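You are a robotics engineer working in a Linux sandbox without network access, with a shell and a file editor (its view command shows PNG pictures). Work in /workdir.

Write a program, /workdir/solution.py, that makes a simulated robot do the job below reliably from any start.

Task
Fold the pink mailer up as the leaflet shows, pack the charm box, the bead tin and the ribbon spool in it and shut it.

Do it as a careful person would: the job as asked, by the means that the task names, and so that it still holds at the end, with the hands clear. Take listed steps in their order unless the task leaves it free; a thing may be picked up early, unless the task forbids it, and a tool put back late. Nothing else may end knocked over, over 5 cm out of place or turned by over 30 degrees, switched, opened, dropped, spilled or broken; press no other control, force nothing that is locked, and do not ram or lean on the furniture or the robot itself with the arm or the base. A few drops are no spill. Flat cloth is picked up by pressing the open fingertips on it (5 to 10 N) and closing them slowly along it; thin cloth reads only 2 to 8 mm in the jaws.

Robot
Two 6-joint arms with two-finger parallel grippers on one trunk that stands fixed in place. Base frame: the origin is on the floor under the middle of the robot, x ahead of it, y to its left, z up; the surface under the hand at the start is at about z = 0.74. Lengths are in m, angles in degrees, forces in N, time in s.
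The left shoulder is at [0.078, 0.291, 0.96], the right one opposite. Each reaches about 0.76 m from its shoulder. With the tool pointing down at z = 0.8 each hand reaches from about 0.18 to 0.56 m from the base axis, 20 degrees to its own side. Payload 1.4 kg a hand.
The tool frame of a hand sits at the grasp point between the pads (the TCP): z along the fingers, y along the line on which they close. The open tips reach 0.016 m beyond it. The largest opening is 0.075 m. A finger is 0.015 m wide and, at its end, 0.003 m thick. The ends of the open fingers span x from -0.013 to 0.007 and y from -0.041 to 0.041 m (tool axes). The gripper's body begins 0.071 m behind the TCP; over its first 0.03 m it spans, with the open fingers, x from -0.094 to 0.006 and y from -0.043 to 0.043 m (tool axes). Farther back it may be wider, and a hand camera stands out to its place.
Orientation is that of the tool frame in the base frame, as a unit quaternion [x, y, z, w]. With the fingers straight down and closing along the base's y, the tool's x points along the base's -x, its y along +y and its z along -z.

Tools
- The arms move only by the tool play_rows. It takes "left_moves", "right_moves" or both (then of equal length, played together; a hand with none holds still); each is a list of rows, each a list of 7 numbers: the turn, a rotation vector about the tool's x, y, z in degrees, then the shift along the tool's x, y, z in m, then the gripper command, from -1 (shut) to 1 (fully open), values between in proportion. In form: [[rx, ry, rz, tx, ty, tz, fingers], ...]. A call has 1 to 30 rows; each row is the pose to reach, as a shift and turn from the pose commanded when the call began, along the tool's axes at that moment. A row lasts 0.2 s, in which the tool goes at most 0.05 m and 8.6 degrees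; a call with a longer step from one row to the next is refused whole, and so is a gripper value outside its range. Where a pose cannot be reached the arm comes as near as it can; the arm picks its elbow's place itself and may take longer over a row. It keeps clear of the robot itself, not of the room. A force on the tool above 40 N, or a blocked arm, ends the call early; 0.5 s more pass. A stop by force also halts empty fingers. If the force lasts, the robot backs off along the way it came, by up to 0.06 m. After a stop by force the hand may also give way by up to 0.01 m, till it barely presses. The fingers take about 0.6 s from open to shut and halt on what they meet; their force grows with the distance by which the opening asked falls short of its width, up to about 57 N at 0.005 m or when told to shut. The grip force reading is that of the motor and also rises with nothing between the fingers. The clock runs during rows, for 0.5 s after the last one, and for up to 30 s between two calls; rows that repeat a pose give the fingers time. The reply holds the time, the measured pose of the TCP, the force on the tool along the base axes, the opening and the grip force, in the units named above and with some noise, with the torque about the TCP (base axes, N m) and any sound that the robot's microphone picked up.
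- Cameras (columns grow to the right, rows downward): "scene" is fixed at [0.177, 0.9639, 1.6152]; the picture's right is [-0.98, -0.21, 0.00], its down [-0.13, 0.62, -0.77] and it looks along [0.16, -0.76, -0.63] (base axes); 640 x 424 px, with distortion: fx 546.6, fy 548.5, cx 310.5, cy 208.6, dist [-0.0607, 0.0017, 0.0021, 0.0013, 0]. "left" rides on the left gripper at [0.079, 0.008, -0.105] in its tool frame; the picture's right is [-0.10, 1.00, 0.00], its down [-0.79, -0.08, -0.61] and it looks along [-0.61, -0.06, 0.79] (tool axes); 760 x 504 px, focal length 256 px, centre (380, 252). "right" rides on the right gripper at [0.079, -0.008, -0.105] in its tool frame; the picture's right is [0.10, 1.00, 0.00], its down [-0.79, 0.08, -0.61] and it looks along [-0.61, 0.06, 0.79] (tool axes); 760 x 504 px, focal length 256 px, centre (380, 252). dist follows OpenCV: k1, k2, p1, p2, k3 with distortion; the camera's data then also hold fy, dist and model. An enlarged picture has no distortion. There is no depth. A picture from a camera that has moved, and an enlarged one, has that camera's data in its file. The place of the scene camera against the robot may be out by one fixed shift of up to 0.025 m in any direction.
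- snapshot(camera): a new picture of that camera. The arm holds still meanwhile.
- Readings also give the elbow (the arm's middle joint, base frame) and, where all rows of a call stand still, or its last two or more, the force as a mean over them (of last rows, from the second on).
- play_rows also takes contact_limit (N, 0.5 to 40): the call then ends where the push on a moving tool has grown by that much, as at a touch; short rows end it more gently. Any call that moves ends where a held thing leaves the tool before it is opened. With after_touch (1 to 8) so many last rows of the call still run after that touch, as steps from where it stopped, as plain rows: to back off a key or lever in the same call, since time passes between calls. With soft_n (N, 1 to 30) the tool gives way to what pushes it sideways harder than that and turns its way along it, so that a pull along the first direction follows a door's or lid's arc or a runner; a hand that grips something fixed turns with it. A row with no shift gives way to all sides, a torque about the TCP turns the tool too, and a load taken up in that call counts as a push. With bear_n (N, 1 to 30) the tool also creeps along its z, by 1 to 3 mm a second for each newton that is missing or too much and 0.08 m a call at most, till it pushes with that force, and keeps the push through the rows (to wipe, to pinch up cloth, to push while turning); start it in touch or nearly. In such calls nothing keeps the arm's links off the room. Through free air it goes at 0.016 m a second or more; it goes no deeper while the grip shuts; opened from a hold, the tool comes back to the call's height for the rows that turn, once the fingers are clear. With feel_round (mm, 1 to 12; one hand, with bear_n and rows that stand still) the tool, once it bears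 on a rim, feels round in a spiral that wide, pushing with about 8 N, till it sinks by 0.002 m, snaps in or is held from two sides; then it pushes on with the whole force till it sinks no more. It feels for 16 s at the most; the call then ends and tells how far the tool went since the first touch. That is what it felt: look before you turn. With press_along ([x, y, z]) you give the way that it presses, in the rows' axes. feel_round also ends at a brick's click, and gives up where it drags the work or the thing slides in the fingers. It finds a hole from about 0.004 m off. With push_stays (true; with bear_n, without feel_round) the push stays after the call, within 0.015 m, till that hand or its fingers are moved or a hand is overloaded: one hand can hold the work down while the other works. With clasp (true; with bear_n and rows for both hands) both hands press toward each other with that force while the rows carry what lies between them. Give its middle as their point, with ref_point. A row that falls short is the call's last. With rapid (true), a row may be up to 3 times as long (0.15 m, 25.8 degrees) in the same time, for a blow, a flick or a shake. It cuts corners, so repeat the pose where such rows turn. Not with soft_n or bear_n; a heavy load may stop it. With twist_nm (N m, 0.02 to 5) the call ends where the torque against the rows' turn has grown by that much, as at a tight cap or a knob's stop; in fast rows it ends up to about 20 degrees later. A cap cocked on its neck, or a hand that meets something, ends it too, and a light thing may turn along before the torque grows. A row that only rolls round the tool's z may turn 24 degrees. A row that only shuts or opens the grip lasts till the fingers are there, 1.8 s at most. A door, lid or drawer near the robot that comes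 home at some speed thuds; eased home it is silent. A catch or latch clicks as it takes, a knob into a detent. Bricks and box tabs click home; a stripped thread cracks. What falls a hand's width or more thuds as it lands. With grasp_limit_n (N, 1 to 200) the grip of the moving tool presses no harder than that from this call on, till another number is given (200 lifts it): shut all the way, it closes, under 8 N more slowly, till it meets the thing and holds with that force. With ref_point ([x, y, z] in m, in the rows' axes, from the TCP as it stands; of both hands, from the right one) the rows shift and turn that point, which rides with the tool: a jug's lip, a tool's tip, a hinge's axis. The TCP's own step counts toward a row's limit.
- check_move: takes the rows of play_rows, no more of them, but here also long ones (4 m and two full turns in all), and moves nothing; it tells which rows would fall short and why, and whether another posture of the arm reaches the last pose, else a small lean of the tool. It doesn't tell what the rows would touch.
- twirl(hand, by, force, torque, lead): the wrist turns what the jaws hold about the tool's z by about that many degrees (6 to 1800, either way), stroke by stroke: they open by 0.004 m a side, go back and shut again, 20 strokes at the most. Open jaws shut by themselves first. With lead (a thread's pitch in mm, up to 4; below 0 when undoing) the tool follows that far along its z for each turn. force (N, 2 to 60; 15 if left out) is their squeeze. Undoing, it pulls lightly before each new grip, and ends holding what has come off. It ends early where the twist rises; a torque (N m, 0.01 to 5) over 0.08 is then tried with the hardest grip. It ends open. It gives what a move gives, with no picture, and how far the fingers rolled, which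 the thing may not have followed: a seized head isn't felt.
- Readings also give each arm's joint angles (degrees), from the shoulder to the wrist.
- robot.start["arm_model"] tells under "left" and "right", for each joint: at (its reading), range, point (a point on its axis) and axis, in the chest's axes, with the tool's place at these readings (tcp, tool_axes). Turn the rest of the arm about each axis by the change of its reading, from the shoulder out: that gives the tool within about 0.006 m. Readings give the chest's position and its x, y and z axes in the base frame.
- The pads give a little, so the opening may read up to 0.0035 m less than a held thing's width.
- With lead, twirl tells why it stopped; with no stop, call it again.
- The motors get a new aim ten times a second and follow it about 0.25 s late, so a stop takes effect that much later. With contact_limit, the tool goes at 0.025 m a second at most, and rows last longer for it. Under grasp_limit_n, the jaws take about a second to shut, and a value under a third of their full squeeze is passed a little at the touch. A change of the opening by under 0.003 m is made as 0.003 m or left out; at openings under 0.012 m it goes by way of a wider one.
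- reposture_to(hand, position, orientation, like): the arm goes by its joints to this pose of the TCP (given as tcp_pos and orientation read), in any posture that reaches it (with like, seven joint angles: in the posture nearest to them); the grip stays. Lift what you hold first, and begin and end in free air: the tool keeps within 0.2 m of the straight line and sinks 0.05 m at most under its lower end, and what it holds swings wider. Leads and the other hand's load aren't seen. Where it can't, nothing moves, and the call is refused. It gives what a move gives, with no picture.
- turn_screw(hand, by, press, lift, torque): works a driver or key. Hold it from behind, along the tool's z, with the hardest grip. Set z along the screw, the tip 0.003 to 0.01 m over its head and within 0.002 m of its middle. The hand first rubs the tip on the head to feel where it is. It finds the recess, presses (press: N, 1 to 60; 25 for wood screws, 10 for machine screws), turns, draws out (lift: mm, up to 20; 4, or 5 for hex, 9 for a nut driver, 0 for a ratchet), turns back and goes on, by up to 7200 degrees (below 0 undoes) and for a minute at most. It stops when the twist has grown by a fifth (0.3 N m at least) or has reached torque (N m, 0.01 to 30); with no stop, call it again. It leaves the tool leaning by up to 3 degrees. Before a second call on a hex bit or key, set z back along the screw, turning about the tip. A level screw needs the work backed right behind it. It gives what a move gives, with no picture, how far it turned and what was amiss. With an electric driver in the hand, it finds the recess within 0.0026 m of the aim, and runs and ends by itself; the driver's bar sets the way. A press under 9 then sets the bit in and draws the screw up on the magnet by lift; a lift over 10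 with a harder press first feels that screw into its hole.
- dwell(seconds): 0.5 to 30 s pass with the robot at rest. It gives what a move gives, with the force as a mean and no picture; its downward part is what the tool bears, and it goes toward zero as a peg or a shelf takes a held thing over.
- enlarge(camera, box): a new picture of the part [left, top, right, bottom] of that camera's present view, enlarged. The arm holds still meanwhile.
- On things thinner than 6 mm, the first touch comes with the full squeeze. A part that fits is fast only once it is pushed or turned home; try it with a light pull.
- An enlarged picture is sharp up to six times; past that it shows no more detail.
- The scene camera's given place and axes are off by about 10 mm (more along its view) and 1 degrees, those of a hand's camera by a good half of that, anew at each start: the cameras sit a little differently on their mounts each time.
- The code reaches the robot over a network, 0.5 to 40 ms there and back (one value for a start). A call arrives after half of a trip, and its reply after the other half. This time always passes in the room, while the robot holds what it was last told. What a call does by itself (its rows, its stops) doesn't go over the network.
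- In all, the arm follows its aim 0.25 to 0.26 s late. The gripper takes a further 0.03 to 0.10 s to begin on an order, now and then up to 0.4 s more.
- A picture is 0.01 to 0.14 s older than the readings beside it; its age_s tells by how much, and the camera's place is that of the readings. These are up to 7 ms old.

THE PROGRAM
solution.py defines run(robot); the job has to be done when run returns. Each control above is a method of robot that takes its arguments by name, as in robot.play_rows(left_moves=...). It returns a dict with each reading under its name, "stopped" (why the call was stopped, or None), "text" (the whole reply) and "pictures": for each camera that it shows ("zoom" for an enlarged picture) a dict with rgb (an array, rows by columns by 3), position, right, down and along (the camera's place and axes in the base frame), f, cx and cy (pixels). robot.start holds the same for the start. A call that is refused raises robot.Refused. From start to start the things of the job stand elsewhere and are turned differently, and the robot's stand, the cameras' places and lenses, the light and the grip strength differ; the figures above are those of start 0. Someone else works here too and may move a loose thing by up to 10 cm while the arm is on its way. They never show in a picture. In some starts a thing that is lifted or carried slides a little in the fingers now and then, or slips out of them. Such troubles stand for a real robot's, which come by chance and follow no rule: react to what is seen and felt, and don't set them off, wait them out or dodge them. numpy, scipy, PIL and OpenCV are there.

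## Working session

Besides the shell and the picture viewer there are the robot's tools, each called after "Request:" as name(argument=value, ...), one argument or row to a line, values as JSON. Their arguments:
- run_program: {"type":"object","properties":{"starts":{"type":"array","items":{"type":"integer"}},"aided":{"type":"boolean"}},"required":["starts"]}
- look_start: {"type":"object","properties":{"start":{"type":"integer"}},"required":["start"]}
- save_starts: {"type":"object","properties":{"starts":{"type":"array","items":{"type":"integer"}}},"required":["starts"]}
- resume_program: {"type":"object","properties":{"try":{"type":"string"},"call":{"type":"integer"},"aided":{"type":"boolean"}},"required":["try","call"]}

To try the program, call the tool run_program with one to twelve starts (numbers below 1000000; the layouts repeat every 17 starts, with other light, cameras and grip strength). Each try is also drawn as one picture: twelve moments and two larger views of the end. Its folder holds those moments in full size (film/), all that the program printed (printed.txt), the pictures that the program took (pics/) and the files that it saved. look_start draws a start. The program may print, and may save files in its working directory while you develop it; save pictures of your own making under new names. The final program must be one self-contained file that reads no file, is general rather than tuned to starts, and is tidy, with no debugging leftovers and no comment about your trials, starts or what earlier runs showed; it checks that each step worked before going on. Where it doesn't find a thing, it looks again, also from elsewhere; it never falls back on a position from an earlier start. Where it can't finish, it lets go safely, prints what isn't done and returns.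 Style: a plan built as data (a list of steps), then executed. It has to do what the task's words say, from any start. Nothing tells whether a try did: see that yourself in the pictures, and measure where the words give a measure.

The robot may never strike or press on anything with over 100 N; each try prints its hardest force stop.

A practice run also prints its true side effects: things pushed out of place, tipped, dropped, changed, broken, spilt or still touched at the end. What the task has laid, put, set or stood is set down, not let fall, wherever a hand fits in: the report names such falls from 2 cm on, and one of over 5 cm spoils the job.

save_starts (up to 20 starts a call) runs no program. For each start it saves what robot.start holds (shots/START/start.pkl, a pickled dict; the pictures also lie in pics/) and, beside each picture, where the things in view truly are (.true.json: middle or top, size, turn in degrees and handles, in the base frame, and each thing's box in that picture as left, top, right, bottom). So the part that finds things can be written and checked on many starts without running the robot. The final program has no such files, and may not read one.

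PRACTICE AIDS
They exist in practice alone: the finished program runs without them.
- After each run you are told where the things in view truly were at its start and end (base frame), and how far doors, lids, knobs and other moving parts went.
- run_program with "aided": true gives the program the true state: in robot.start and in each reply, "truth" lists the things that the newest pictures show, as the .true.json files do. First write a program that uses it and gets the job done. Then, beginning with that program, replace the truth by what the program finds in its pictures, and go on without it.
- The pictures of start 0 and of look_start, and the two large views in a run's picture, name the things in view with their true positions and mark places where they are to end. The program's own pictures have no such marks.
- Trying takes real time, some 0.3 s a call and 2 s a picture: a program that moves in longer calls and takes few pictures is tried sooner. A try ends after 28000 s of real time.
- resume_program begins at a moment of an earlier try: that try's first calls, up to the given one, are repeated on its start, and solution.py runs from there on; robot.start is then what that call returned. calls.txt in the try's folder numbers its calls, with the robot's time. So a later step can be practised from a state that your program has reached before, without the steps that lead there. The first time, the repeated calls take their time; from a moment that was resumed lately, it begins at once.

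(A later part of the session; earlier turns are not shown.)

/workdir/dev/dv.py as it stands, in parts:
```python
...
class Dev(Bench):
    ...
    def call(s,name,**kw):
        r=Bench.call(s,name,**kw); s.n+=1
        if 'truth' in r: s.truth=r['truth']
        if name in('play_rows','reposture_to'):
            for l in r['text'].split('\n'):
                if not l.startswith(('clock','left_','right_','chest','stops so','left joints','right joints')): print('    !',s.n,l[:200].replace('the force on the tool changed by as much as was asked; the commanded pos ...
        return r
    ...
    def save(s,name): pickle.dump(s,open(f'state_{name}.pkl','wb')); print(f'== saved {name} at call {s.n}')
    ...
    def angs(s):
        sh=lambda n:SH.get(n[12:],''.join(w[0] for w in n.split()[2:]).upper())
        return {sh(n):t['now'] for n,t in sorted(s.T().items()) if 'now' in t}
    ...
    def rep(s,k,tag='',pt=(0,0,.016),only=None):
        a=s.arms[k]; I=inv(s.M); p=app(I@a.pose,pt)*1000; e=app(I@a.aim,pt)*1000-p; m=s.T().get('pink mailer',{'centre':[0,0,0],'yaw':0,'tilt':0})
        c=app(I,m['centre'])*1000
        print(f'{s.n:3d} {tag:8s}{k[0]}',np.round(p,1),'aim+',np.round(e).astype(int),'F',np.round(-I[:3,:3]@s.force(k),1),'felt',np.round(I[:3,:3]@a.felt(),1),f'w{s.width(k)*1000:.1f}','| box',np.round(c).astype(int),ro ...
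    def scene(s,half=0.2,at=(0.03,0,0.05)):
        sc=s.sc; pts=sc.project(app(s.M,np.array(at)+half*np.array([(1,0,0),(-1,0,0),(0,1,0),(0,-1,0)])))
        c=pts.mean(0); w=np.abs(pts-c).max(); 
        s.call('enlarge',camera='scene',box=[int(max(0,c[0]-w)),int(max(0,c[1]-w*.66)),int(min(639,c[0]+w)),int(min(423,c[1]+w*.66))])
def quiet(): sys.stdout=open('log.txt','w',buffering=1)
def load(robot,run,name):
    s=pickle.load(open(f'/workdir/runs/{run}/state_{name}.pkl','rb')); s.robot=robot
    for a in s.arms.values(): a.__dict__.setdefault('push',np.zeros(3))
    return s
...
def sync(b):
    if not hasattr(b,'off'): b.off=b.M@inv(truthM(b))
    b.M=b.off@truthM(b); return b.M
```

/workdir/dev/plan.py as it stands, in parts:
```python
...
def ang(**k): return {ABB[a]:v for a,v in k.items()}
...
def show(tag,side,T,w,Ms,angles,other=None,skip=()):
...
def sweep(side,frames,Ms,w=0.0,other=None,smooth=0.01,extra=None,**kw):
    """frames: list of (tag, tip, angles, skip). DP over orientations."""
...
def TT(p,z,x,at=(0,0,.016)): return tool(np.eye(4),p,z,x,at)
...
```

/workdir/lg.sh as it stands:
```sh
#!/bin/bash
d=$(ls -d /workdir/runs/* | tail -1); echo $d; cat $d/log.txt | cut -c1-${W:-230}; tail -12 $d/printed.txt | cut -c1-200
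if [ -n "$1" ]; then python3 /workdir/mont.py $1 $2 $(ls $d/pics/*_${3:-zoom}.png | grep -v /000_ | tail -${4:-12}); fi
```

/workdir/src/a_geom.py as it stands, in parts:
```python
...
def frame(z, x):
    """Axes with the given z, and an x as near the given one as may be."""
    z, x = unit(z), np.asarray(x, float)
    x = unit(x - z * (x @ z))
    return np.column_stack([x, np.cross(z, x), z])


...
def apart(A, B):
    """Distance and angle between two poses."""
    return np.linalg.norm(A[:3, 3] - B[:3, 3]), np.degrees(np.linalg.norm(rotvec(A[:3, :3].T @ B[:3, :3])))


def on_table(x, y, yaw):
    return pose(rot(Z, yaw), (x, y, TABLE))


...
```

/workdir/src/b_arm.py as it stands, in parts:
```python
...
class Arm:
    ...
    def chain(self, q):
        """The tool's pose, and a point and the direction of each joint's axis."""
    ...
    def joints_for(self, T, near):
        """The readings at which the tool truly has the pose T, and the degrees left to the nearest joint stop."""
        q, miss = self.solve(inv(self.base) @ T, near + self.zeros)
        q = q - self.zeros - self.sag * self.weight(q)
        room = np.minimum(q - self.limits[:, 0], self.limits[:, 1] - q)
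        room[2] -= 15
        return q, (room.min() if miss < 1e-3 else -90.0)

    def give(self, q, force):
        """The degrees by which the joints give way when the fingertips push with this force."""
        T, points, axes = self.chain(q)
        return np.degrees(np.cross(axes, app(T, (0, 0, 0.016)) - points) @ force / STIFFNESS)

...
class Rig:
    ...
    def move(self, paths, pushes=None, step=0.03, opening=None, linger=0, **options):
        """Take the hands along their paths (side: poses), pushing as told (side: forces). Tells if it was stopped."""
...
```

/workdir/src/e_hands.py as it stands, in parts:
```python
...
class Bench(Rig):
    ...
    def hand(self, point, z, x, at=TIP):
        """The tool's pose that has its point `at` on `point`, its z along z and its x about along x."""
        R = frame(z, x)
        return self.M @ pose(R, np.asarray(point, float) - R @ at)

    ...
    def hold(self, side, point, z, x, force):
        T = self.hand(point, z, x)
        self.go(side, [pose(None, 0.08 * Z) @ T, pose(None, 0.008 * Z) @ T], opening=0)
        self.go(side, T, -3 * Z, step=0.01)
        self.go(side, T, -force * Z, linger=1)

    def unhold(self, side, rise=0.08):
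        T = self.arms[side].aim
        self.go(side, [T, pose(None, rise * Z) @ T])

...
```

```bash
cd /workdir; cat src/c_vision.py src/d_blank.py dev/plan.py mont.py; cat shots/3/pics/*scene.true.json 2>/dev/null | head -c 6000; ls shots/3 shots/3/pics
```

```text
# ---------------------------------------------------------------- pictures

class Picture:
    def __init__(self, data):
        self.rgb = np.asarray(data["rgb"])
        self.pose = pose(frame(data["along"], data["right"]), data["position"])
        self.focal = np.array([data["f"], data.get("fy", data["f"])])
        self.centre = np.array([data["cx"], data["cy"]])
        self.distortion = data.get("dist")
        smooth = cv2.GaussianBlur(self.rgb.astype(np.float32), (0, 0), 0.7)
        self.light = smooth.mean(2)
        self.colour = smooth / self.white(smooth)
        red, green, blue = np.moveaxis(self.colour, 2, 0)
        self.pinkness = red + blue - 2 * green

    def white(self, smooth):
        """The colour of the table top, which is the commonest pale thing."""
        pixels = smooth[::4, ::4].reshape(-1, 3) + 1
        pale = pixels[(np.abs(np.log(pixels[:, 0] / pixels[:, 1]) - 0.05) < 0.15) & (pixels[:, 1] > 90)]
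        if len(pale) < 200:
            return np.array([200.0, 190.0, 172.0], np.float32)
        return np.median(pale[pale[:, 1] >= np.median(pale[:, 1])], axis=0)

    def pink(self):
        red, green, blue = np.moveaxis(np.log(self.colour + 0.02), 2, 0)
        return (red - green > 0.17) & (red - green < 0.8) & (blue - green > 0.02) & (red > -1.2)

    def pale(self):
        red, green, blue = np.moveaxis(np.log(self.colour + 0.02), 2, 0)
        return (np.abs(red - green) < 0.12) & (np.abs(blue - green) < 0.2) & (green > -0.6)

    def project(self, points, camera=None):
        """Pixels of points; those behind the camera come out far off the picture."""
        local = app(inv(self.pose if camera is None else camera), points)
        x, y = np.moveaxis(local[..., :2] / np.maximum(local[..., 2:], 1e-4), -1, 0)
        if self.distortion is not None:
            k1, k2, p1, p2, k3 = self.distortion
            r = np.minimum(x * x + y * y, 1.0)
            scale = 1 + r * (k1 + r * (k2 + r * k3))
            x, y = x * scale + 2 * p1 * x * y + p2 * (r + 2 * x * x), y * scale + 2 * p2 * x * y + p1 * (r + 2 * y * y)
        return self.centre + self.focal * np.stack([x, y], -1)

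    def from_above(self, image, T, xs, ys):
        """The image spread over the grid xs, ys of the plane z = 0 of the pose T; zero outside the view."""
        grid = np.stack([*np.meshgrid(xs, ys), np.zeros((len(ys), len(xs)))], -1)
        pixels = np.clip(self.project(app(T, grid)), -50, 5000).astype(np.float32)
        return cv2.remap(image.astype(np.float32), pixels, None, cv2.INTER_LINEAR)


def find_fingertips(pictures):
    """Directions to both fingertips in the camera's axes, from enlarged pictures with different backgrounds."""
    light = np.max([p.light / np.percentile(p.light, 70) for p in pictures], axis=0)
    dark = light < (np.percentile(light, 5) + np.percentile(light, 50)) / 2
    count, labels, stats, _ = cv2.connectedComponentsWithStats(dark.astype(np.uint8))
    fingers = sorted(range(1, count), key=lambda i: -stats[i, cv2.CC_STAT_AREA])[:2]
    if len(fingers) < 2 or min(stats[fingers, cv2.CC_STAT_AREA]) < 1500:
        raise Trouble("a hand's camera does not show its fingertips")
    focal, centre, tips = pictures[0].focal, pictures[0].centre, []
    for finger in fingers:
        rows, columns = np.nonzero(labels == finger)
        tip = np.array([columns[rows < rows.min() + 0.006 * focal[0]].mean(), rows.min()])
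        tips.append((tip - centre) / focal)
    return np.array(sorted(tips, key=lambda tip: tip[0]))


def edge_marks(corners, spacing=0.004):
    """Points along the sides of a closed outline, and the direction of the side at each."""
    points, directions = [], []
    for a, b in zip(corners, np.roll(corners, -1, axis=0)):
        length = np.linalg.norm(b - a)
        if length >= 0.005:
            count = max(1, int((length - 0.003) / spacing))
            along = 0.0015 + (np.arange(count) + 0.5) / count * (length - 0.003)
            points += [a + (b - a) * t / length for t in along]
            directions += [(b - a) / length] * count
    return np.array(points), np.array(directions)


def find_edges(picture, camera, points, directions, outward, reach):
    """Search across each edge point for the end of the pink: which were found, where, and the edge's normal."""
    pixels = picture.project(points, camera)
    tangent = picture.project(points + 1e-4 * directions, camera) - pixels
    normal = tangent[:, ::-1] * (-1, 1) / (np.linalg.norm(tangent, axis=1, keepdims=True) + 1e-12)
    normal *= np.sign(((picture.project(points + 1e-4 * outward, camera) - pixels) * normal).sum(1, keepdims=True))
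    offsets = np.arange(-reach - 3, reach + 3.1, 0.5)
    where = np.moveaxis(pixels[:, None] + normal[:, None] * offsets[:, None], -1, 0)[::-1]
    pinkness = map_coordinates(picture.pinkness, where, order=1, cval=np.nan)
    green = map_coordinates(picture.colour[..., 1], where, order=1)
    drop = np.nan_to_num(pinkness[:, :-6] - pinkness[:, 6:], nan=-1.0)
    index, best = np.arange(len(points)), drop[:, 3:-3].argmax(1) + 3
    before, peak, after = (drop[index, best + k] for k in (-1, 0, 1))
    fine = np.clip(0.5 * (before - after) / np.minimum(before - 2 * peak + after, -1e-6), -1, 1)
    found = (peak > 0.1) & (green[index, np.minimum(best + 14, len(offsets) - 1)] > 0.45)
    return found, pixels + normal * (offsets[best + 3] + 0.5 * fine)[:, None], normal


# ---------------------------------------------------------------- the flat blank

HALF_OUTLINE = np.array([
    (-110, 0), (-111.5, 5.4), (-115.3, 9.3), (-120.8, 10.8), (-120.8, 90), (-118.7, 90), (-116.8, 118.5), (-103, 143.4),
    (-65.4, 143.4), (-61.4, 139), (-59.8, 139), (-59.8, 156.3), (-55.9, 156.3), (-52.8, 222.3), (52.8, 222.3),
    (55.9, 156.3), (59.8, 156.3), (59.8, 139), (61.4, 139), (65.4, 143.4), (103, 143.4), (116.8, 118.5), (118.7, 90),
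    (120.8, 90), (122.5, 82), (127.2, 96.8), (137.6, 110.4), (153.2, 123.5), (171.4, 134.7), (209.4, 134.7),
    (227.6, 82.3), (234.8, 82.3), (234.8, 76.8), (272.2, 76.6), (280.8, 73.3), (288.3, 65.6), (291, 56.8), (291, 0)]) / 1000
OUTLINE = np.vstack([HALF_OUTLINE, (HALF_OUTLINE * (1, -1))[-2:0:-1]])


def guess_blank(pictures):
    """The pose of the flat blank that best matches the pink in the pictures, and how well it does (up to 1)."""
    cell = 0.006
    xs, ys = np.arange(-0.2, 1.1, cell), np.arange(-0.9, 0.7, cell)
    votes = sum(p.from_above(p.pink() * 1.0 - p.pale(), on_table(0, 0, 0), xs, ys) for p in pictures)
    votes = np.clip(votes, -1, 1)
    half, best = 58, (-1, None)
    for yaw in range(-180, 180, 3):
        shape = np.zeros((2 * half + 1, 2 * half + 1), np.float32)
        cv2.fillPoly(shape, [np.round(OUTLINE @ rot(Z, yaw)[:2, :2].T / cell + half).astype(np.int32)], 1)
        pattern = 2 * shape - cv2.dilate(shape, np.ones((11, 11)))
        _, score, _, (i, j) = cv2.minMaxLoc(cv2.matchTemplate(votes, pattern, cv2.TM_CCORR) / np.abs(pattern).sum())
        if score > best[0]:
            best = score, on_table(xs[i + half], ys[j + half], yaw)
    return best[1], best[0]


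def fit_flat(picture, mailer):
    """The camera's pose in the axes of the flat blank, from its outline; None if that is not seen well."""
    points, directions = edge_marks(np.c_[OUTLINE, np.full(len(OUTLINE), CARD)])
    outward, camera = np.cross(Z, directions), inv(mailer) @ picture.pose
    for reach in (45, 45, 35, 25, 18, 12, 6, 4, 3):
        found, edges, normals = find_edges(picture, camera, points, directions, outward, reach)

        def misses(v):
            across = ((picture.project(points[found], camera @ nudge(v)) - edges[found]) * normals[found]).sum(1)
            return np.r_[across, v * (0.5, 0.5, 0.5, 0.03, 0.03, 0.03)]

        fit = least_squares(misses, np.zeros(6), loss="cauchy", f_scale=reach / 5, x_scale=(1, 1, 1, 4, 4, 4), max_nfev=25)
        camera = camera @ nudge(fit.x)
    return camera if (np.abs(fit.fun[:-6]) < 0.7).sum() > 140 else None


# ---------------------------------------------------------------- calibration

TIP_BOX = [260, 150, 500, 290]
TIP_OPENING = 0.06
TIP_MARKS = np.array([(0.004, side * (TIP_OPENING / 2 + 0.0015), 0.016) for side in (-1, 1)])
PARKED = {"left": downward((0.28, 0.33, 0.97)), "right": downward((0.28, -0.40, 0.97))}


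def viewing_poses(arm, mailer, count):
    """Varied poses low over the blank from which the hand's camera sees it, in an order that is short to travel."""
    draw, poses = np.random.default_rng(0).uniform, []
    for _ in range(4000):
        T = downward(app(mailer, draw((-0.12, -0.2, 0.07), (0.15, 0.2, 0.15))), *draw((-90, -15, -40), (90, 35, 40)))
        camera, sight = app(T, (0.079, 0, -0.105)), T[:3, :3] @ (-0.4, 0, 0.9)
        seen = camera + sight * (TABLE - camera[2]) / sight[2]
        clear = min(camera[0], app(T, (-0.044, 0, -0.2))[0]) > 0.21
        if clear and np.linalg.norm(seen - app(mailer, (0.04, 0, 0))) < 0.13 and arm.room(T) > 10:
            poses.append(T)
        if len(poses) == count:
            break
    ordered = [arm.aim]
    while poses:
        ordered.append(poses.pop(np.argmin([np.dot(apart(ordered[-1], T), (1, 0.004)) for T in poses])))
    return ordered[1:]


def calibrate(rig, side, mailer, count=14):
    """Fit the arm and its camera to views of the flat blank. Returns the blank's pose, as fitted along with them."""
    arm, views, close_ups = rig.arms[side], [], []
    for i, T in enumerate(viewing_poses(arm, mailer, count)):
        rig.go(side, T, opening=TIP_OPENING, linger=2)
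        camera = fit_flat(rig.look(side), mailer)
        if camera is not None:
            views.append((arm.q, arm.trailing, arm.weight(arm.q), camera))
        if i % 4 == 1:
            close_ups.append(rig.look(side, TIP_BOX))
    if len(views) < count / 2:
        raise Trouble(f"the {side} camera does not see the blank well")
    tips = find_fingertips(close_ups)
    marks = TIP_MARKS + np.outer((-0.5, 0.5), Y) * (rig.width(side) - TIP_OPENING)

    def blank(v):
        return mailer @ nudge((0, 0, v[-3], v[-2], v[-1], 0))

    def misses(v):
        arm.calibrate(v[:-3] * SPREAD)
        rows = []
        for q, trailing, weight, camera in views:
            error = inv(arm.true_pose(q, trailing, weight)) @ blank(v) @ camera @ inv(arm.mount)
            rows += [error[:3, 3] / 0.0007, np.degrees(rotvec(error[:3, :3])) / 0.12]
        local = app(inv(arm.mount), marks)
        rows.append((local[:, :2] / local[:, 2:] - tips).ravel() / 0.001)
        return np.concatenate(rows + [v[:-3], v[-3:] * ((0.1, 0.01, 0.01) if side == "right" else (10, 5, 5))])

    fit = least_squares(misses, np.r_[arm.values / SPREAD, 0, 0, 0], method="lm", max_nfev=300)
    fit = least_squares(misses, fit.x, loss="soft_l1", f_scale=1.5, max_nfev=8)
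    arm.calibrate(fit.x[:-3] * SPREAD)
    rig.debug = views, fit
    return blank(fit.x)


import sys; sys.path.insert(0,'/workdir/dev')
from dv import *
ABB={'FW':'front wall','BW':'back wall','LID':'lid','TF':'tuck flap'}
for s in SIDES:
    for n in ('front ear','back ear','outer wall','wall top','inner wall','lid wing'): ABB[(s[0]+''.join(w[0] for w in n.split())).upper()]=s+' '+n
def ang(**k): return {ABB[a]:v for a,v in k.items()}
def hand_cloud(w=0.0,side='right'):
    P=[]
    zs=[16,12,8,2,-4,-10,-18,-26,-34,-42,-52,-60,-68]
    for z in zs:
        x0=np.interp(-z,[-16,8,42,52,68],[-7,-27,-62,-96,-96]); t=np.interp(-z,[-16,8,42,52,68],[3.3,7,24,27,29])
        for x in np.linspace(x0,7,max(2,int((7-x0)/12)+2)):
            for s in(1,-1):
                P.append((x,s*(t+w*500),z,0))
                if w>0.01 or x in(x0,7): P.append((x,s*w*500,z,0))
    for x in np.linspace(-85,-4,6):
        for y in np.linspace(-33,33,5):
            if x in(-85,-4) or abs(y)==33: P.append((x,y,-80,11))
    P+=[(-44,0,z,30) for z in(-110,-135,-160,-180)]+[(-84,0,-100,16)]+[(x,0,-123,7) for x in range(-10,70,12)]+[(84,8*SIGN[side],-118,20)]
    P=np.array(P,float)/1000
    return P[:,:3],P[:,3]
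def ik(side,T):
    """vectorised; returns room (deg), q-ish, extra spheres"""
    R=T[:,:3,:3]; W=T[:,:3,3]+R@np.array([-.044,0,-.167]); b=np.array([.06,.3*SIGN[side],.96])
    d=W-b; r=np.hypot(d[:,0],d[:,1]); e=np.c_[d[:,:2]/r[:,None],0*r]; n=np.cross(Z,e); z=R[:,:,2]
    zr=(z*e).sum(1); zn=(z*n).sum(1); pitch=np.degrees(np.arctan2(-z[:,2],zr)); j5=np.degrees(np.arcsin(np.clip(zn,-1,1)))
    d4=e*cos(pitch)[:,None]-Z*sin(pitch)[:,None]; a5=-e*sin(pitch)[:,None]-Z*cos(pitch)[:,None]
    j6=np.degrees(np.arctan2((np.cross(a5,R[:,:,0])*z).sum(1),(a5*R[:,:,0]).sum(1)))
    pr=r-.02-.0737*cos(pitch); pz=d[:,2]+.0737*sin(pitch); D=np.hypot(pr,pz); L1,L2=.264,.2522
    c=(D*D-L1*L1-L2*L2)/(2*L1*L2); bend=np.degrees(np.arccos(np.clip(c,-1,1)))
    up=np.degrees(np.arctan2(pz,pr)+np.arctan2(L2*sin(bend),L1+L2*cos(bend))); j2=90-up; j3=bend+13.7; j4=pitch-j2-(j3-90)
    room=np.min([88-abs(j4),75-abs(j5),118-abs(j6),j3-35,175-j3,118-j2],axis=0); room[c>1]=-30
    J4=W-.0737*d4; El=b+e*(.02+L1*cos(up))[:,None]+Z*(L1*sin(up))[:,None]
    ex=np.stack([W-a5*.04,W-a5*.062,J4,J4*.8+El*.2,J4*.6+El*.4,J4*.4+El*.6,J4*.2+El*.8,El],1)
    return room,np.c_[j2,j3,j4,j5,j6],ex
EXR=np.array([.03,.03,.042,.035,.035,.035,.035,.045])
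def panel_dist(P,poses,names=None):
    out={}
    for n,T in poses.items():
        if names is not None and n not in names: continue
        L=(P-T[:3,3].astype(np.float32))@T[:3,:3].astype(np.float32); C=PANELS[n].corners[:,:2]; E=np.roll(C,-1,0)-C
        N=np.c_[E[:,1],-E[:,0]]/np.linalg.norm(E,axis=1)[:,None]
        d2=(L[...,:2]@N.T.astype(np.float32)-(N*C).sum(1).astype(np.float32)).max(-1)
        out[n]=np.hypot(np.maximum(d2,0),L[...,2])-CARD/2
    return out
def body(side,T,w,M):
    """points (box frame) and radii of hands at box-frame poses T"""
    P,r=hand_cloud(w,side); room,q,ex=ik(side,M@T)
    pts=np.concatenate([np.einsum('nij,pj->npi',T[:,:3,:3],P)+T[:,None,:3,3],app(inv(M),ex)],1)
    far=np.r_[np.minimum(np.linalg.norm(P-(0,w/2,.016),axis=1),np.linalg.norm(P-(0,-w/2,.016),axis=1)),np.full(len(EXR),.2)]
    return pts.astype(np.float32),np.r_[r,EXR],far,room,q
def gaps(side,T,w,M,angles,other=None,skip=(),near=0.012):
    """clearances (m) per obstacle, as dict of (N,P) arrays"""
    pts,r,far,room,q=body(side,T,w,M)
    g={n:d-r for n,d in panel_dist(pts,fold(angles)).items() if n not in skip}
    g['table']=pts[...,2]-r
    Wd=app(M,pts); g['plate']=np.hypot(np.maximum(Wd[...,0]-.175,0),np.maximum(np.maximum(.775-Wd[...,2],Wd[...,2]-.86),0))-r
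    if other is not None:
        from scipy.spatial import cKDTree
        op,orr,_,_,_=body(other[0],other[1][None],other[2],M); op=op[0]
        sm=orr==0; d=cKDTree(op[sm]).query(pts,distance_upper_bound=.1)[0]
        big=(np.linalg.norm(pts[:,:,None]-op[~sm],axis=-1)-orr[~sm]).min(-1)
        g['other']=np.minimum(d,big)-r-.018
    return g,far,room,q
def show(tag,side,T,w,Ms,angles,other=None,skip=()):
    res={};rooms=[]
    for M in Ms:
        g,far,room,q=gaps(side,T[None],w,M,angles,other,skip); rooms.append(room[0])
        for n,d in g.items():
            d=np.where(far>0.02,d[0],1); i=d.argmin()
            if d[i]<res.get(n,(1,))[0]: res[n]=(d[i],far[i])
    inv_={v:k for k,v in ABB.items()}
    low=' '.join(f'{inv_.get(n,n)}:{d*1000:.0f}@{f*1000:.0f}' for n,(d,f) in sorted(res.items(),key=lambda x:x[1]) if d<0.016)
    print(f'{tag:9s}z{np.round(T[:3,2],2)} x{np.round(T[:3,0],2)} room',np.round(rooms).astype(int),'q',np.round(q[0]).astype(int),low)
def grid(step=12):
    Rs=[]
    for t in np.arange(0,97,step):
        for a in np.arange(0,360,360/max(1,round(360*sin(min(t,90))/step))):
            z=np.array([sin(t)*cos(a),sin(t)*sin(a),-cos(t)]); R0=rot(np.cross(-Z,z)+1e-9,t)@frame(-Z,-X)
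            Rs+=[R0@rot(Z,s) for s in np.arange(0,360,15)]
    return np.array(Rs)
GRID=grid()
def at_tip(R,p,at=(0,0,.016)):
    T=np.tile(np.eye(4),(len(R),1,1)); T[:,:3,:3]=R; T[:,:3,3]=p-R@np.array(at); return T
def cost(side,T,w,Ms,angles_list,other=None,skip=(),want=.016,slope=.3):
    c=np.zeros(len(T))
    for M in Ms: c+=np.maximum(14-ik(side,M@T)[0],0)**2*1.0
    ok=np.nonzero(c<300)[0]; c[c>=300]=1e5
    for i in range(0,len(ok),300):
        j=ok[i:i+300]; worst=np.zeros(len(j))
        for k,A in enumerate(angles_list):
            g,far,_,_=gaps(side,T[j],w,Ms[0],A,other if k==0 else None,skip)
            need=np.minimum(want,slope*far-.003)
            for n,d in g.items():
                v=np.maximum(need-d,0)*1000; worst=np.maximum(worst,v.max(1)**2+0.15*(v**2).sum(1))
        c[j]+=worst
    return c
def sweep(side,frames,Ms,w=0.0,other=None,smooth=0.01,extra=None,**kw):
    """frames: list of (tag, tip, angles, skip). DP over orientations."""
    C=[]
    for tag,p,A,skip in frames:
        c=cost(side,at_tip(GRID,p),w,Ms,A if isinstance(A,list) else [A],other,skip,**kw)
        if extra: c=c+extra(tag,GRID)
        C.append(c)
    keep=[np.argsort(c)[:500] for c in C]; tot=C[0][keep[0]]; back=[]
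    for k in range(1,len(C)):
        tr=np.einsum('aij,bij->ab',GRID[keep[k]],GRID[keep[k-1]]); d=np.degrees(np.arccos(np.clip((tr-1)/2,-1,1)))
        m=tot[None]+smooth*d**2; back.append(m.argmin(1)); tot=m.min(1)+C[k][keep[k]]
    i=tot.argmin(); idx=[i]
    for bk in back[::-1]: i=bk[i]; idx.append(i)
    Rs=[GRID[keep[k][i]] for k,i in enumerate(idx[::-1])]; out=[]
    for (tag,p,A,skip),R in zip(frames,Rs):
        T=at_tip(R[None],p)[0]; out.append(T); show(tag,side,T,w,Ms,A[-1] if isinstance(A,list) else A,other,skip)
    return out
def on(panel,A,x,y,off=0.0065):
    return app(fold(A)[ABB[panel]],(x,y,-off))
def TT(p,z,x,at=(0,0,.016)): return tool(np.eye(4),p,z,x,at)
MS=[on_table(.37,-.15,0),on_table(.38,-.24,0)]
if __name__=='__main__':
    st=pickle.load(open('/workdir/shots/3/start.pkl','rb')); U=np.random.default_rng(0).uniform
    for s in SIDES:
        a=Arm(st,s)
        for _ in range(3):
            T=downward(U((.3,-.1,.78),(.45,.1,.9)),*U(-40,40,3)); br=np.degrees(np.arctan2(*(T[:2,3]-a.points[0,:2])[::-1]))
            print(s,a.solve(T,np.array([br*a.axes[0,2],30,100,50,90,0]))[0].round()[1:],ik(s,T[None])[1][0].round())
    print(len(GRID),len(hand_cloud()[0]))
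import sys,glob
from PIL import Image, ImageDraw
def mont(files,cols,w,out='/tmp/a.png'):
    ims=[Image.open(f).convert('RGB') for f in files]
    h=int(w*ims[0].size[1]/ims[0].size[0]); rows=-(-len(ims)//cols)
    W=Image.new('RGB',(w*cols,h*rows))
    for j,(im,f) in enumerate(zip(ims,files)):
        im=im.resize((w,h),Image.LANCZOS); ImageDraw.Draw(im).text((3,3),f.split('/')[-1][:-4],fill=(255,255,0)); W.paste(im,((j%cols)*w,(j//cols)*h))
    W.save(out)
if __name__=='__main__':
    cols,w=int(sys.argv[1]),int(sys.argv[2])
    mont(sys.argv[3:],cols,w)
{"time_s": 0.0, "things": [{"name": "pink mailer", "centre": [0.344, -0.135, 0.741], "size": [0.186, 0.118, 0.003], "yaw": -83.0, "tilt": 0, "foot_top_z": [0.74, 0.743], "box": [153, 270, 268, 387]}, {"name": "charm box", "centre": [0.335, 0.172, 0.752], "size": [0.056, 0.044, 0.017], "yaw": -99.0, "tilt": 0, "foot_top_z": [0.744, 0.761], "box": [140, 198, 148, 218]}, {"name": "pink mailer inside", "top": [0.348, -0.134, 0.743], "size": [0.142, 0.091], "yaw": -83.0}, {"name": "bead tin", "centre": [0.422, 0.152, 0.752], "size": [0.048, 0.048, 0.017], "yaw": -113.0, "tilt": 0, "foot_top_z": [0.744, 0.761]}, {"name": "ribbon spool", "centre": [0.51, 0.132, 0.752], "size": [0.05, 0.05, 0.017], "yaw": -88.0, "tilt": 0, "foot_top_z": [0.744, 0.761], "box": [228, 177, 253, 200]}, {"name": "pink mailer front wall", "centre": [0.255, -0.146, 0.741], "moves": "turns", "axis": [-0.12, 0.99, 0.0], "pivot": [0.286, -0.142, 0.741], "now": 0.0, "shut_open": [90.0, 0.0], "box": [120, 302, 201, 407]}, {"name": "order tray", "centre": [0.422, 0.152, 0.744], "size": [0.12, 0.29, 0.009], "yaw": -103.0, "tilt": 0, "foot_top_z": [0.74, 0.749], "box": [125, 167, 272, 233]}, {"name": "pink mailer left outer wall", "centre": [0.329, -0.01,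 0.741], "moves": "turns", "axis": [0.99, 0.12, 0.0], "pivot": [0.333, -0.042, 0.741], "now": -0.0, "shut_open": [90.0, 0.0], "box": [140, 249, 215, 301]}, {"name": "pink mailer left front ear", "centre": [0.242, -0.03, 0.741], "handles": [[0.243, -0.009, 0.741]], "moves": "turns", "axis": [0.99, 0.12, 0.0], "pivot": [0.243, -0.056, 0.741], "now": -0.0, "shut_open": [90.0, 0.0], "box": [117, 282, 153, 319]}, {"name": "pink mailer back wall", "centre": [0.434, -0.123, 0.741], "moves": "turns", "axis": [0.12, -0.99, 0.0], "pivot": [0.403, -0.127, 0.741], "now": -0.0, "shut_open": [90.0, 0.0], "box": [215, 257, 299, 347]}, {"name": "pink mailer left inner wall", "centre": [0.321, 0.058, 0.741], "handles": [[0.318, 0.081, 0.741]], "moves": "turns", "axis": [0.99, 0.12, 0.0], "pivot": [0.325, 0.027, 0.741], "now": 0.0, "shut_open": [90.0, 0.0], "box": [130, 237, 168, 273]}, {"name": "pink mailer right outer wall", "centre": [0.36, -0.259, 0.741], "moves": "turns", "axis": [-0.99, -0.12, 0.0], "pivot": [0.356, -0.227, 0.741], "now": -0.0, "shut_open": [90.0, 0.0], "box": [201, 348, 288, 422]}, {"name": "pink mailer right front ear", "centre": [0.27, -0.261, 0.741], "handles": [[0.277, -0.281, 0.741]], "moves": "turns", "axis": [-0.99, -0.12, 0.0], "pivot": [0.265, -0.235, 0.741], "now": -0.0, "shut_open": [90.0, 0.0], "box": [164, 385, 214, 431]}, {"name": "pink mailer left wall top", "centre": [0.325, 0.024, 0.741], "moves": "turns", "axis": [0.99, 0.12, 0.0], "pivot": [0.325, 0.021, 0.741], "now": 0.0, "shut_open": [90.0, 0.0], "box": [141, 260, 169, 276]}, {"name": "pink mailer left back ear", "centre": [0.419, -0.008, 0.741], "handles": [[0.412, 0.012, 0.741]], "moves": "turns", "axis": [0.99, 0.12, 0.0], "pivot": [0.424, -0.034, 0.741], "now": 0.0, "shut_open": [90.0, 0.0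], "box": [205, 242, 245, 271]}, {"name": "pink mailer right back ear", "centre": [0.447, -0.239, 0.741], "handles": [[0.446, -0.26, 0.741]], "moves": "turns", "axis": [-0.99, -0.12, 0.0], "pivot": [0.446, -0.213, 0.741], "now": 0.0, "shut_open": [90.0, 0.0], "box": [268, 329, 308, 372]}]}shots/3:
pics
start.pkl

shots/3/pics:
000_left.json
000_left.png
000_left.true.json
000_right.json
000_right.png
000_right.true.json
000_scene.json
000_scene.png
000_scene.true.json
```

View /workdir/start0/pics/000_scene.png

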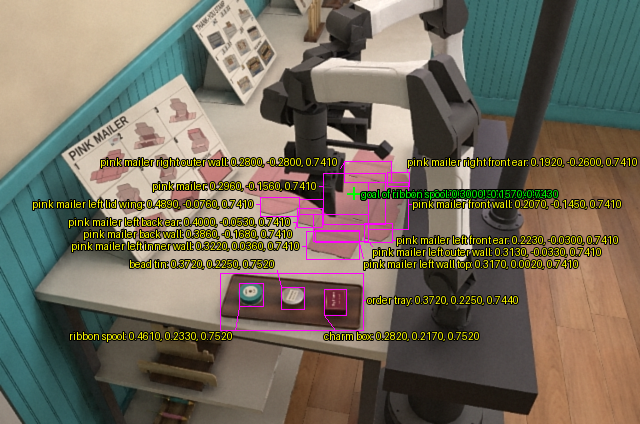

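```bash
cd /workdir; cat runs/032_start3/log.txt | cut -c1-200 | head -12; cat > /tmp/p1.py <<'E'
import sys; sys.path.insert(0,'/workdir/dev')
from plan import *
Ms=[on_table(.375,-.19,-25),on_table(.38,-.24,-25)]
arc=lambda a,r,v:np.array([-.059-r*cos(a),v,r*sin(a)+.001])
for v in (.03,.06):
  for (t,l) in ((5,0),(5,15),(12,15)):
    z=(-Z*cos(t)+X*sin(t))*cos(l)-Y*sin(l); sg=np.sign(frame(z,Y)[:,1]@-X); at=(.003,sg*.03,.016)
    for a in (0,60):
        show(f'v{v} a{a}','left',TT(arc(a,.062,v),z,Y,at),.06,Ms,ang(FW=a),skip=('front wall',))
z=(-Z*cos(12)+X*sin(12))*cos(15)-Y*sin(15); at=(.003,np.sign(frame(z,Y)[:,1]@-X)*.03,.016)
L=TT(arc(60,.062,.04),z,Y,at)
for p in ((.02,.0,.003),(.02,-.03,.003),(.035,.02,.003)):
    sweep('right',[(str(p[:2]),np.array(p),ang(FW=60),('floor','table'))],Ms,other=('left',L,.06),extra=lambda t,G:(1+G[:,2,2])*100)
E
python3 /tmp/p1.py
```

```text
150 edge    r [ 216.2 -114.3   -0. ] aim+ [1 2 0] F [-6.2  2.8 -3.7] felt [-5.9  1.9 -3.3] w70.3 | box [4 7 1] 1 0 
152 6       r [ 215.8 -113.7   11.9] aim+ [-1  2  4] F [-6.9  1.9  1.5] felt [-6.4  1.7  2. ] w70.6 | box [4 7 1] 1 0 BW=2 LID=2
154 12      r [ 212.1 -114.5   28.7] aim+ [0 2 4] F [-6.8  1.5  0.5] felt [-6.2  1.8  1.3] w70.6 | box [3 7 1] 1 0 BW=6 LID=5 RLW=4
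156 20      r [ 205.7 -114.4   50.8] aim+ [1 2 3] F [-7.7  1.6 -0.6] felt [-5.9  1.9  0. ] w70.3 | box [3 7 1] 1 0 BW=11 LID=10 RLW=8
158 30      r [ 194.9 -113.9   74.9] aim+ [0 2 4] F [-7.7  1.7 -1. ] felt [-5.3  1.6  0.2] w70.3 | box [3 7 1] 1 0 BW=17 LID=14 RLW=12
160 40      r [ 180.8 -114.2   97. ] aim+ [-2  2  4] F [-5.9 -0.2 -0.8] felt [-4.5  1.5 -0.4] w70.3 | box [3 7 1] 1 0 BW=27 LID=14 RLW=12
162 50      r [ 133.4 -113.1  107.9] aim+ [26  1 12] F [-0.4 -1.2 -0.3] felt [-0.2  0.4  2. ] w69.7 | box [3 7 1] 1 0 BW=7
v0.03 a0 z[ 0.09  0.   -1.  ] x[0. 1. 0.] room [ 20 -30] q [86 14 77  3 48] table:14@24
v0.03 a60z[ 0.09  0.   -1.  ] x[0. 1. 0.] room [-10 -30] q [80 14 82  3 50] 
v0.03 a0 z[ 0.08 -0.26 -0.96] x[ 0.02  0.97 -0.26] room [41 17] q [66 52 48 -9 52] 
v0.03 a60z[ 0.08 -0.26 -0.96] x[ 0.02  0.97 -0.26] room [ 25 -30] q [79 14 74 -9 54] 
v0.03 a0 z[ 0.2  -0.26 -0.94] x[ 0.05  0.97 -0.25] room [52 32] q [59 67 36 -4 51] 
v0.03 a60z[ 0.2  -0.26 -0.94] x[ 0.05  0.97 -0.25] room [38 13] q [62 48 52 -5 53] 
v0.06 a0 z[ 0.09  0.   -1.  ] x[0. 1. 0.] room [31 -5] q [78 30 68  3 50] table:14@24
v0.06 a60z[ 0.09  0.   -1.  ] x[0. 1. 0.] room [ 11 -30] q [80 14 82  3 52] 
v0.06 a0 z[ 0.08 -0.26 -0.96] x[ 0.02  0.97 -0.26] room [48 28] q [61 63 44 -9 54] 
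v0.06 a60z[ 0.08 -0.26 -0.96] x[ 0.02  0.97 -0.26] room [33  5] q [ 66  40  62 -10  56] 
v0.06 a0 z[ 0.2  -0.26 -0.94] x[ 0.05  0.97 -0.25] room [58 40] q [55 75 32 -5 54] 
v0.06 a60z[ 0.2  -0.26 -0.94] x[ 0.05  0.97 -0.25] room [45 24] q [56 59 46 -6 56] 
(0.02, 0.0)z[-0.35  0.2  -0.91] x[-0.69 -0.72  0.11] room [35 32] q [ 53  85  56  20 -22] table:12@24
(0.02, -0.03)z[-0.21  0.   -0.98] x[-0.69 -0.71  0.15] room [39 38] q [ 47  94  50   6 -17] table:13@24
(0.035, 0.02)z[-0.1  -0.18 -0.98] x[-0.51  0.86 -0.1 ] room [19 26] q [45 95 51 -6 92] other:9@200
```

```bash
cd /workdir; cat > solution.py <<'E'
import sys; sys.path.insert(0,'/workdir/dev')
from dv import *
def run(robot):
    quiet(); b=load(robot,'024_start3','held'); b.call('dwell',seconds=0.5); M=sync(b)
    b.unhold('left',0.1); b.go('left',b.hand((-.13,.1,.12),(.1,-.26,-.96),Y))
    b.hold('right',(.02,.02,.003),(-.33,.15,-.93),(-.69,-.72,0),25); sync(b); b.rep('right','held'); b.save('rheld')
    n=-X; w=.06; E=np.array([-.1208,.055,0]); HL=b.arms['right'].aim
    t,l,N=6,15,9
    z=(-Z*cos(t)-n*sin(t))*cos(l)-Y*sin(l); sg=np.sign(frame(z,Y)[:,1]@n); at=(.0,sg*w/2,.016)
    H=lambda p:b.hand(p,z,Y,at)
    both=lambda T,f,**k:b.move({'left':T,'right':HL},{'left':b.vec(f),'right':b.vec(-25*Z-0.6*np.array(f)*(1,1,0))},**k)
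    b.go('left',[H(E+.01*n+.08*Z),H(E+.007*n+.006*Z)],linger=1,opening=w)
    b.go('left',[H(E+.006*n)]*2,[0*Z,-2*Z],step=.01); b.rep('left','down',at)
    b.go('left',H(E),b.vec(-3*n-2*Z),step=.01); b.rep('left','slid',at)
    both(H(E),-N*n-4*Z,linger=1); b.rep('left','edge',at)
    arc=lambda a,r,v:np.array([-.059-r*cos(a),v,r*sin(a)])
    for a in (6,12,20,30,40,50,60,70):
        both(H(arc(a,.062,E[1])),rot(Y,a)@(-N*n+3*min(a/16,1)*Z),step=.01); b.rep('left',f'{a}',at)
        if a>15 and b.angs()['FW']<3: return
    b.scene()
    b.go('left',H(arc(70,.064,E[1])),step=.01);b.rep('left','unload',at)
    b.go('left',H(arc(70,.09,E[1])+.02*Z));b.rep('left','free',at); b.save('fwpried')
E
```

```text
(no output)
```

Request:
resume_program(
  try="024_start3",
  call=133,
  aided=true,
)

```text
start 3: the program crashed; ended at 150 s after 22 calls; force stops 0; side effects: order box is still touched; order box front is still touched; picture: runs/033_start3/film.png
truly, at the start (base frame, m): pink mailer middle [0.344, -0.135, 0.741], turned -83.0 degrees; charm box middle [0.335, 0.172, 0.752], turned -99.0 degrees; pink mailer inside top [0.348, -0.134, 0.743], turned -83.0 degrees; bead tin middle [0.422, 0.152, 0.752], turned -113.0 degrees; ribbon spool middle [0.51, 0.132, 0.752], turned -88.0 degrees; pink mailer front wall middle [0.255, -0.146, 0.741], turned to 0.0 degrees (shut 90.0, open 0.0); order tray middle [0.422, 0.152, 0.744], turned -103.0 degrees; pink mailer left outer wall middle [0.329, -0.01, 0.741], turned to -0.0 degrees (shut 90.0, open 0.0); pink mailer left front ear middle [0.242, -0.03, 0.741], turned to -0.0 degrees (shut 90.0, open 0.0); pink mailer back wall middle [0.434, -0.123, 0.741], turned to -0.0 degrees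 (shut 90.0, open 0.0); pink mailer left inner wall middle [0.321, 0.058, 0.741], turned to 0.0 degrees (shut 90.0, open 0.0); pink mailer right outer wall middle [0.36, -0.259, 0.741], turned to -0.0 degrees (shut 90.0, open 0.0); pink mailer right front ear middle [0.27, -0.261, 0.741], turned to -0.0 degrees (shut 90.0, open 0.0); pink mailer left wall top middle [0.325, 0.024, 0.741], turned to 0.0 degrees (shut 90.0, open 0.0); pink mailer left back ear middle [0.419, -0.008, 0.741], turned to 0.0 degrees (shut 90.0, open 0.0); pink mailer right back ear middle [0.447, -0.239, 0.741], turned to 0.0 degrees (shut 90.0, open 0.0)
truly, at the end (base frame, m): pink mailer middle [0.38, -0.188, 0.742], turned -114.0 degrees; charm box middle [0.335, 0.172, 0.752], turned -99.0 degrees; pink mailer inside top [0.384, -0.19, 0.743], turned -114.0 degrees; bead tin middle [0.422, 0.152, 0.752], turned -113.0 degrees; ribbon spool middle [0.51, 0.132, 0.752], turned -88.0 degrees; pink mailer left front ear middle [0.346, -0.046, 0.742], turned to 0.0 degrees (shut 90.0, open 0.0); pink mailer front wall middle [0.298, -0.151, 0.742], turned to 1.0 degrees (shut 90.0, open 0.0); pink mailer back wall middle [0.463, -0.225, 0.742], turned to -0.0 degrees (shut 90.0, open 0.0); pink mailer left outer wall middle [0.431, -0.074, 0.742], turned to 0.0 degrees (shut 90.0, open 0.0); pink mailer left back ear middle [0.509, -0.119, 0.742], turned to 0.0 degrees (shut 90.0, open 0.0); pink mailer left wall top middle [0.446, -0.042, 0.742], turned to -0.0 degrees (shut 90.0, open 0.0); pink mailer right outer wall middle [0.329, -0.302, 0.742], turned to 0.0 degrees (shut 90.0, open 0.0); pink mailer right back ear middle [0.414, -0.331, 0.742], turned to 0.0 degrees (shut 90.0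, open 0.0); pink mailer lid middle [0.544, -0.262, 0.741], turned to 0.0 degrees (shut 90.0, open 0.0); pink mailer left inner wall middle [0.46, -0.011, 0.742], turned to 0.1 degrees (shut 90.0, open 0.0); pink mailer right front ear middle [0.251, -0.258, 0.742], turned to 0.0 degrees (shut 90.0, open 0.0)
truly, parts that move: pink mailer front wall turns from 90 (shut) to 0 (open) degrees: 0 at the start, 0 to 1 on the way, 1 at the end; pink mailer left outer wall turns from 90 (shut) to 0 (open) degrees: -0 at the start, -0 to -0 on the way, 0 at the end; pink mailer left front ear turns from 90 (shut) to 0 (open) degrees: -0 at the start, -0 to -0 on the way, 0 at the end; pink mailer back wall turns from 90 (shut) to 0 (open) degrees: -0 at the start, -0 to -0 on the way, -0 at the end; pink mailer left inner wall turns from 90 (shut) to 0 (open) degrees: 0 at the start, 0 to 0.1 on the way, 0.1 at the end; pink mailer right outer wall turns from 90 (shut) to 0 (open) degrees: -0 at the start, -0 to -0 on the way, 0 at the end; pink mailer right front ear turns from 90 (shut) to 0 (open) degrees: -0 at the start, -0 to -0 on the way, 0 at the end; pink mailer left wall top turns from 90 (shut) to 0 (open) degrees: 0 at the start, 0 to 0 on the way, -0 at the end
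Traceback (most recent call last):
  File "solution.py", line 18, in run
    both(H(arc(a,.062,E[1])),rot(Y,a)@(-N*n+3*min(a/16,1)*Z),step=.01); b.rep('left',f'{a}',at)
    ~~~~^^^^^^^^^^^^^^^^^^^^^^^^^^^^^^^^^^^^^^^^^^^^^^^^^^^^^^^^^^^^^^
  File "solution.py", line 11, in <lambda>
    both=lambda T,f,**k:b.move({'left':T,'right':HL},{'left':b.vec(f),'right':b.vec(-25*Z-0.6*np.array(f)*(1,1,0))},**k)
                        ~~~~~~^^^^^^^^^^^^^^^^^^^^^^^^^^^^^^^^^^^^^^^^^^^^^^^^^^^^^^^^^^^^^^^^^^^^^^^^^^^^^^^^^^^^^^^^^^
  File "/workdir/src/b_arm.py", line 167, in move
    raise Trouble(check)
dv.Trouble: right hand would fall short: row 7 (row 7: the arm would meet the other arm; short by 0.004 m and 0.0 degrees; another posture of the arm reaches the last pose)
```

```bash
cd /workdir; ./lg.sh
```

```text
/workdir/runs/033_start3
144 held    r [21.1 17.9 -1.4] aim+ [-2  2  4] F [ -0.4   0.2 -25.8] felt [ -0.   -0.  -22.8] w0.0 | box [3 7 1] 1 0 
== saved rheld at call 144
148 down    l [-130.    55.7   -0.1] aim+ [ 3 -1  0] F [ 1.  -0.7 -5.4] felt [-0.   0.1 -1.4] w59.9 | box [3 7 1] 1 0 
150 slid    l [-121.1   56.5    0.3] aim+ [ 0 -1  0] F [ 2.4 -0.5 -0.8] felt [ 2.6 -0.3 -1.7] w59.9 | box [3 7 1] 1 0 
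152 edge    l [-118.3   57.4    0.5] aim+ [-3 -2 -1] F [ 8.  -0.4 -2.5] felt [ 8.4 -0.6 -4. ] w60.5 | box [3 7 1] 1 0 
    ! 154 stopped in row 2 (left hand): the arm was blocked (hand on something outside); the commanded pose is now the measured one
154 6       l [-125.6   59.6    4.5] aim+ [0 0 0] F [0.3 0.3 0.1] felt [0. 0. 0.] w59.9 | box [2 7 2] 1 0 
  File "<frozen runpy>", line 88, in _run_code
  File "solution.py", line 18, in run
    both(H(arc(a,.062,E[1])),rot(Y,a)@(-N*n+3*min(a/16,1)*Z),step=.01); b.rep('left',f'{a}',at)
    ~~~~^^^^^^^^^^^^^^^^^^^^^^^^^^^^^^^^^^^^^^^^^^^^^^^^^^^^^^^^^^^^^^
  File "solution.py", line 11, in <lambda>
    both=lambda T,f,**k:b.move({'left':T,'right':HL},{'left':b.vec(f),'right':b.vec(-25*Z-0.6*np.array(f)*(1,1,0))},**k)
                        ~~~~~~^^^^^^^^^^^^^^^^^^^^^^^^^^^^^^^^^^^^^^^^^^^^^^^^^^^^^^^^^^^^^^^^^^^^^^^^^^^^^^^^^^^^^^^^^^
  File "/workdir/src/b_arm.py", line 167, in move
    raise Trouble(check)
dv.Trouble: right hand would fall short: row 7 (row 7: the arm would meet the other arm; short by 0.004 m and 0.0 degrees; another posture of the arm reaches the last pose)
```

```bash
cd /workdir; cat > /tmp/p1.py <<'E'
import sys; sys.path.insert(0,'/workdir/dev')
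from plan import *
b=load(None,'033_start3','rheld'); a=b.arms['left']
n=-X; w=.06; E=np.array([-.1208,.055,0])
t,l,N=6,15,9
z=(-Z*cos(t)-n*sin(t))*cos(l)-Y*sin(l); sg=np.sign(frame(z,Y)[:,1]@n); at=(.0,sg*w/2,.016)
T=b.hand(E,z,Y,at); q,_=a.joints_for(T,a.q)
for f in ((9,0,-4),(9,0,0),(9,0,2),(9,0,3),(7,0,3),(0,0,3),(5,0,3)):
    g=a.give(q,b.vec(f)); print(f,g.round(1),np.round(apart(a.chain(q)[0],a.chain(q+g)[0]),3),np.round((a.chain(q+g)[0]-a.chain(q)[0])[:3,3]@b.M[:3,:3],3))
a=b.arms['right']; q=a.q
for f in ((0,0,-25),(-5,0,-25),(0,0,-15)):
    g=a.give(q,b.vec(f)); print(f,g.round(1),np.round(apart(a.chain(q)[0],a.chain(q+g)[0]),3),np.round((a.chain(q+g)[0]-a.chain(q)[0])[:3,3]@b.M[:3,:3],3))
E
python3 /tmp/p1.py; tail -5 runs/033_start3/calls.txt | cut -c1-600
```

```text
(9, 0, -4) [ -1.7   0.2  -1.3 -10.1   5.2  -2.1] [ 0.061 12.961] [ 0.059 -0.     0.018]
(9, 0, 0) [ -1.7  -1.1  -2.1 -11.1   5.2  -2.3] [ 0.078 15.8  ] [ 0.07  -0.007  0.035]
(9, 0, 2) [ -1.7  -1.8  -2.4 -11.6   5.2  -2.3] [ 0.087 17.25 ] [ 0.075 -0.01   0.044]
(9, 0, 3) [ -1.7  -2.1  -2.6 -11.9   5.2  -2.3] [ 0.092 17.98 ] [ 0.077 -0.011  0.049]
(7, 0, 3) [-1.3 -1.9 -2.2 -9.4  4.1 -1.8] [ 0.074 14.479] [ 0.062 -0.011  0.039]
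(0, 0, 3) [ 0.  -1.  -0.6 -0.7  0.  -0.1] [0.015 2.312] [ 0.008 -0.005  0.011]
(5, 0, 3) [-0.9 -1.6 -1.7 -6.9  2.9 -1.3] [ 0.057 10.978] [ 0.047 -0.01   0.03 ]
(0, 0, -25) [  0.    6.1   2.3 -12.1   7.3  -2.2] [0.067 8.683] [ 0.019 -0.014 -0.063]
(-5, 0, -25) [ 0.9  6.8  3.4 -6.5  4.5 -1.4] [0.065 6.125] [-0.016 -0.022 -0.06 ]
(0, 0, -15) [ 0.   3.7  1.4 -7.2  4.4 -1.3] [0.041 5.224] [ 0.012 -0.008 -0.039]
151 147.5 s check_move
152 148.6 s play_rows
153 148.6 s check_move
154 150.1 s play_rows
155 150.2 s check_move
```

```bash
cd /workdir; grep -B1 -A1 blocked runs/*/log.txt | cut -c1-210; grep -l blocked runs/*/printed.txt; ls runs/033_start3
```

```text
runs/020_start3/log.txt-    ! 77 stops so far: 1
runs/020_start3/log.txt:    ! 77 stopped in row 4 (left hand): the arm was blocked (hand on something outside); the commanded pose is now the measured one
runs/020_start3/log.txt- 77 hold    l [39.4 -1.   4. ] aim+ [-46  86 -93] F [ -2.9  -0.4 -22.6] felt [  0.2  -1.7 -18.8] w0.0 | box [5 4 1] 1 0 
--
runs/030_start3/log.txt:    ! 142 stopped in row 4 (left hand): the arm was blocked (hand on something outside); the commanded pose is now the measured one
runs/030_start3/log.txt-142 hold    l [16.2 28.8  2.5] aim+ [0 0 0] F [ 0.   0.9 -0.3] felt [0. 0. 0.] w0.0 | box [4 6 2] 1 0 
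--
runs/033_start3/log.txt-152 edge    l [-118.3   57.4    0.5] aim+ [-3 -2 -1] F [ 8.  -0.4 -2.5] felt [ 8.4 -0.6 -4. ] w60.5 | box [3 7 1] 1 0 
runs/033_start3/log.txt:    ! 154 stopped in row 2 (left hand): the arm was blocked (hand on something outside); the commanded pose is now the measured one
runs/033_start3/log.txt-154 6       l [-125.6   59.6    4.5] aim+ [0 0 0] F [0.3 0.3 0.1] felt [0. 0. 0.] w59.9 | box [2 7 2] 1 0 
calls.txt
film
film.png
log.txt
printed.txt
solution.py
state_rheld.pkl
```

```bash
cd /workdir; cat > /tmp/p1.py <<'E'
import sys; sys.path.insert(0,'/workdir/dev')
from plan import *
b=load(None,'033_start3','rheld'); a=b.arms['left']
for p,z in (((.02,.03,.003),(.35,-.2,-.91)),((.01,.02,.003),(.33,-.22,-.91))):
  T=b.hand(p,z,(.5,.87,0)); q,_=a.joints_for(T,a.q)
  for f in ((0,0,-16),(3.5,-1.2,-16)):
    g=a.give(q,b.vec(f)); print(f,q.round(),g.round(1),np.round(apart(a.chain(q)[0],a.chain(q+g)[0]),3))
a=b.arms['right']
n=np.array([.945,-.328,0]); s=np.cross(Z,n); w=.07; E=np.array([.2172,-.112,0]);t,l,N=5,15,6
z=(-Z*cos(t)-n*sin(t))*cos(l)+s*sin(l); sg=np.sign(frame(z,-s)[:,1]@n); at=(.005,sg*w/2,.016)
q,_=a.joints_for(b.hand(E,z,-s,at),a.q)
for f in (-7*n-4*Z,-7*n+1.4*Z):
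    g=a.give(q,b.vec(f)); print(f,q.round(),g.round(1),np.round(apart(a.chain(q)[0],a.chain(q+g)[0]),3))
E
python3 /tmp/p1.py
```

```text
(0, 0, -16) [ 58.  61.  67.  26.  90. -86.] [ 0.   6.5  3.9  9.9 -3.6  1.7] [ 0.13  20.771]
(3.5, -1.2, -16) [ 58.  61.  67.  26.  90. -86.] [-0.3  6.   3.   5.2 -3.1  0.9] [ 0.102 14.533]
(0, 0, -16) [ 59.  60.  68.  26.  89. -85.] [ 0.   6.5  3.8  9.8 -3.3  1.7] [ 0.129 20.561]
(3.5, -1.2, -16) [ 59.  60.  68.  26.  89. -85.] [-0.3  5.9  3.   5.  -2.6  0.9] [ 0.101 14.268]
[-6.615  2.296 -4.   ] [ -9.  53.  78.  43.  74. -52.] [ 1.4  2.1  2.2  8.6 -3.9  1.7] [ 0.065 13.944]
[-6.615  2.296  1.4  ] [ -9.  53.  78.  43.  74. -52.] [ 1.4  0.4  1.3  8.6 -4.4  1.8] [ 0.054 11.791]
```

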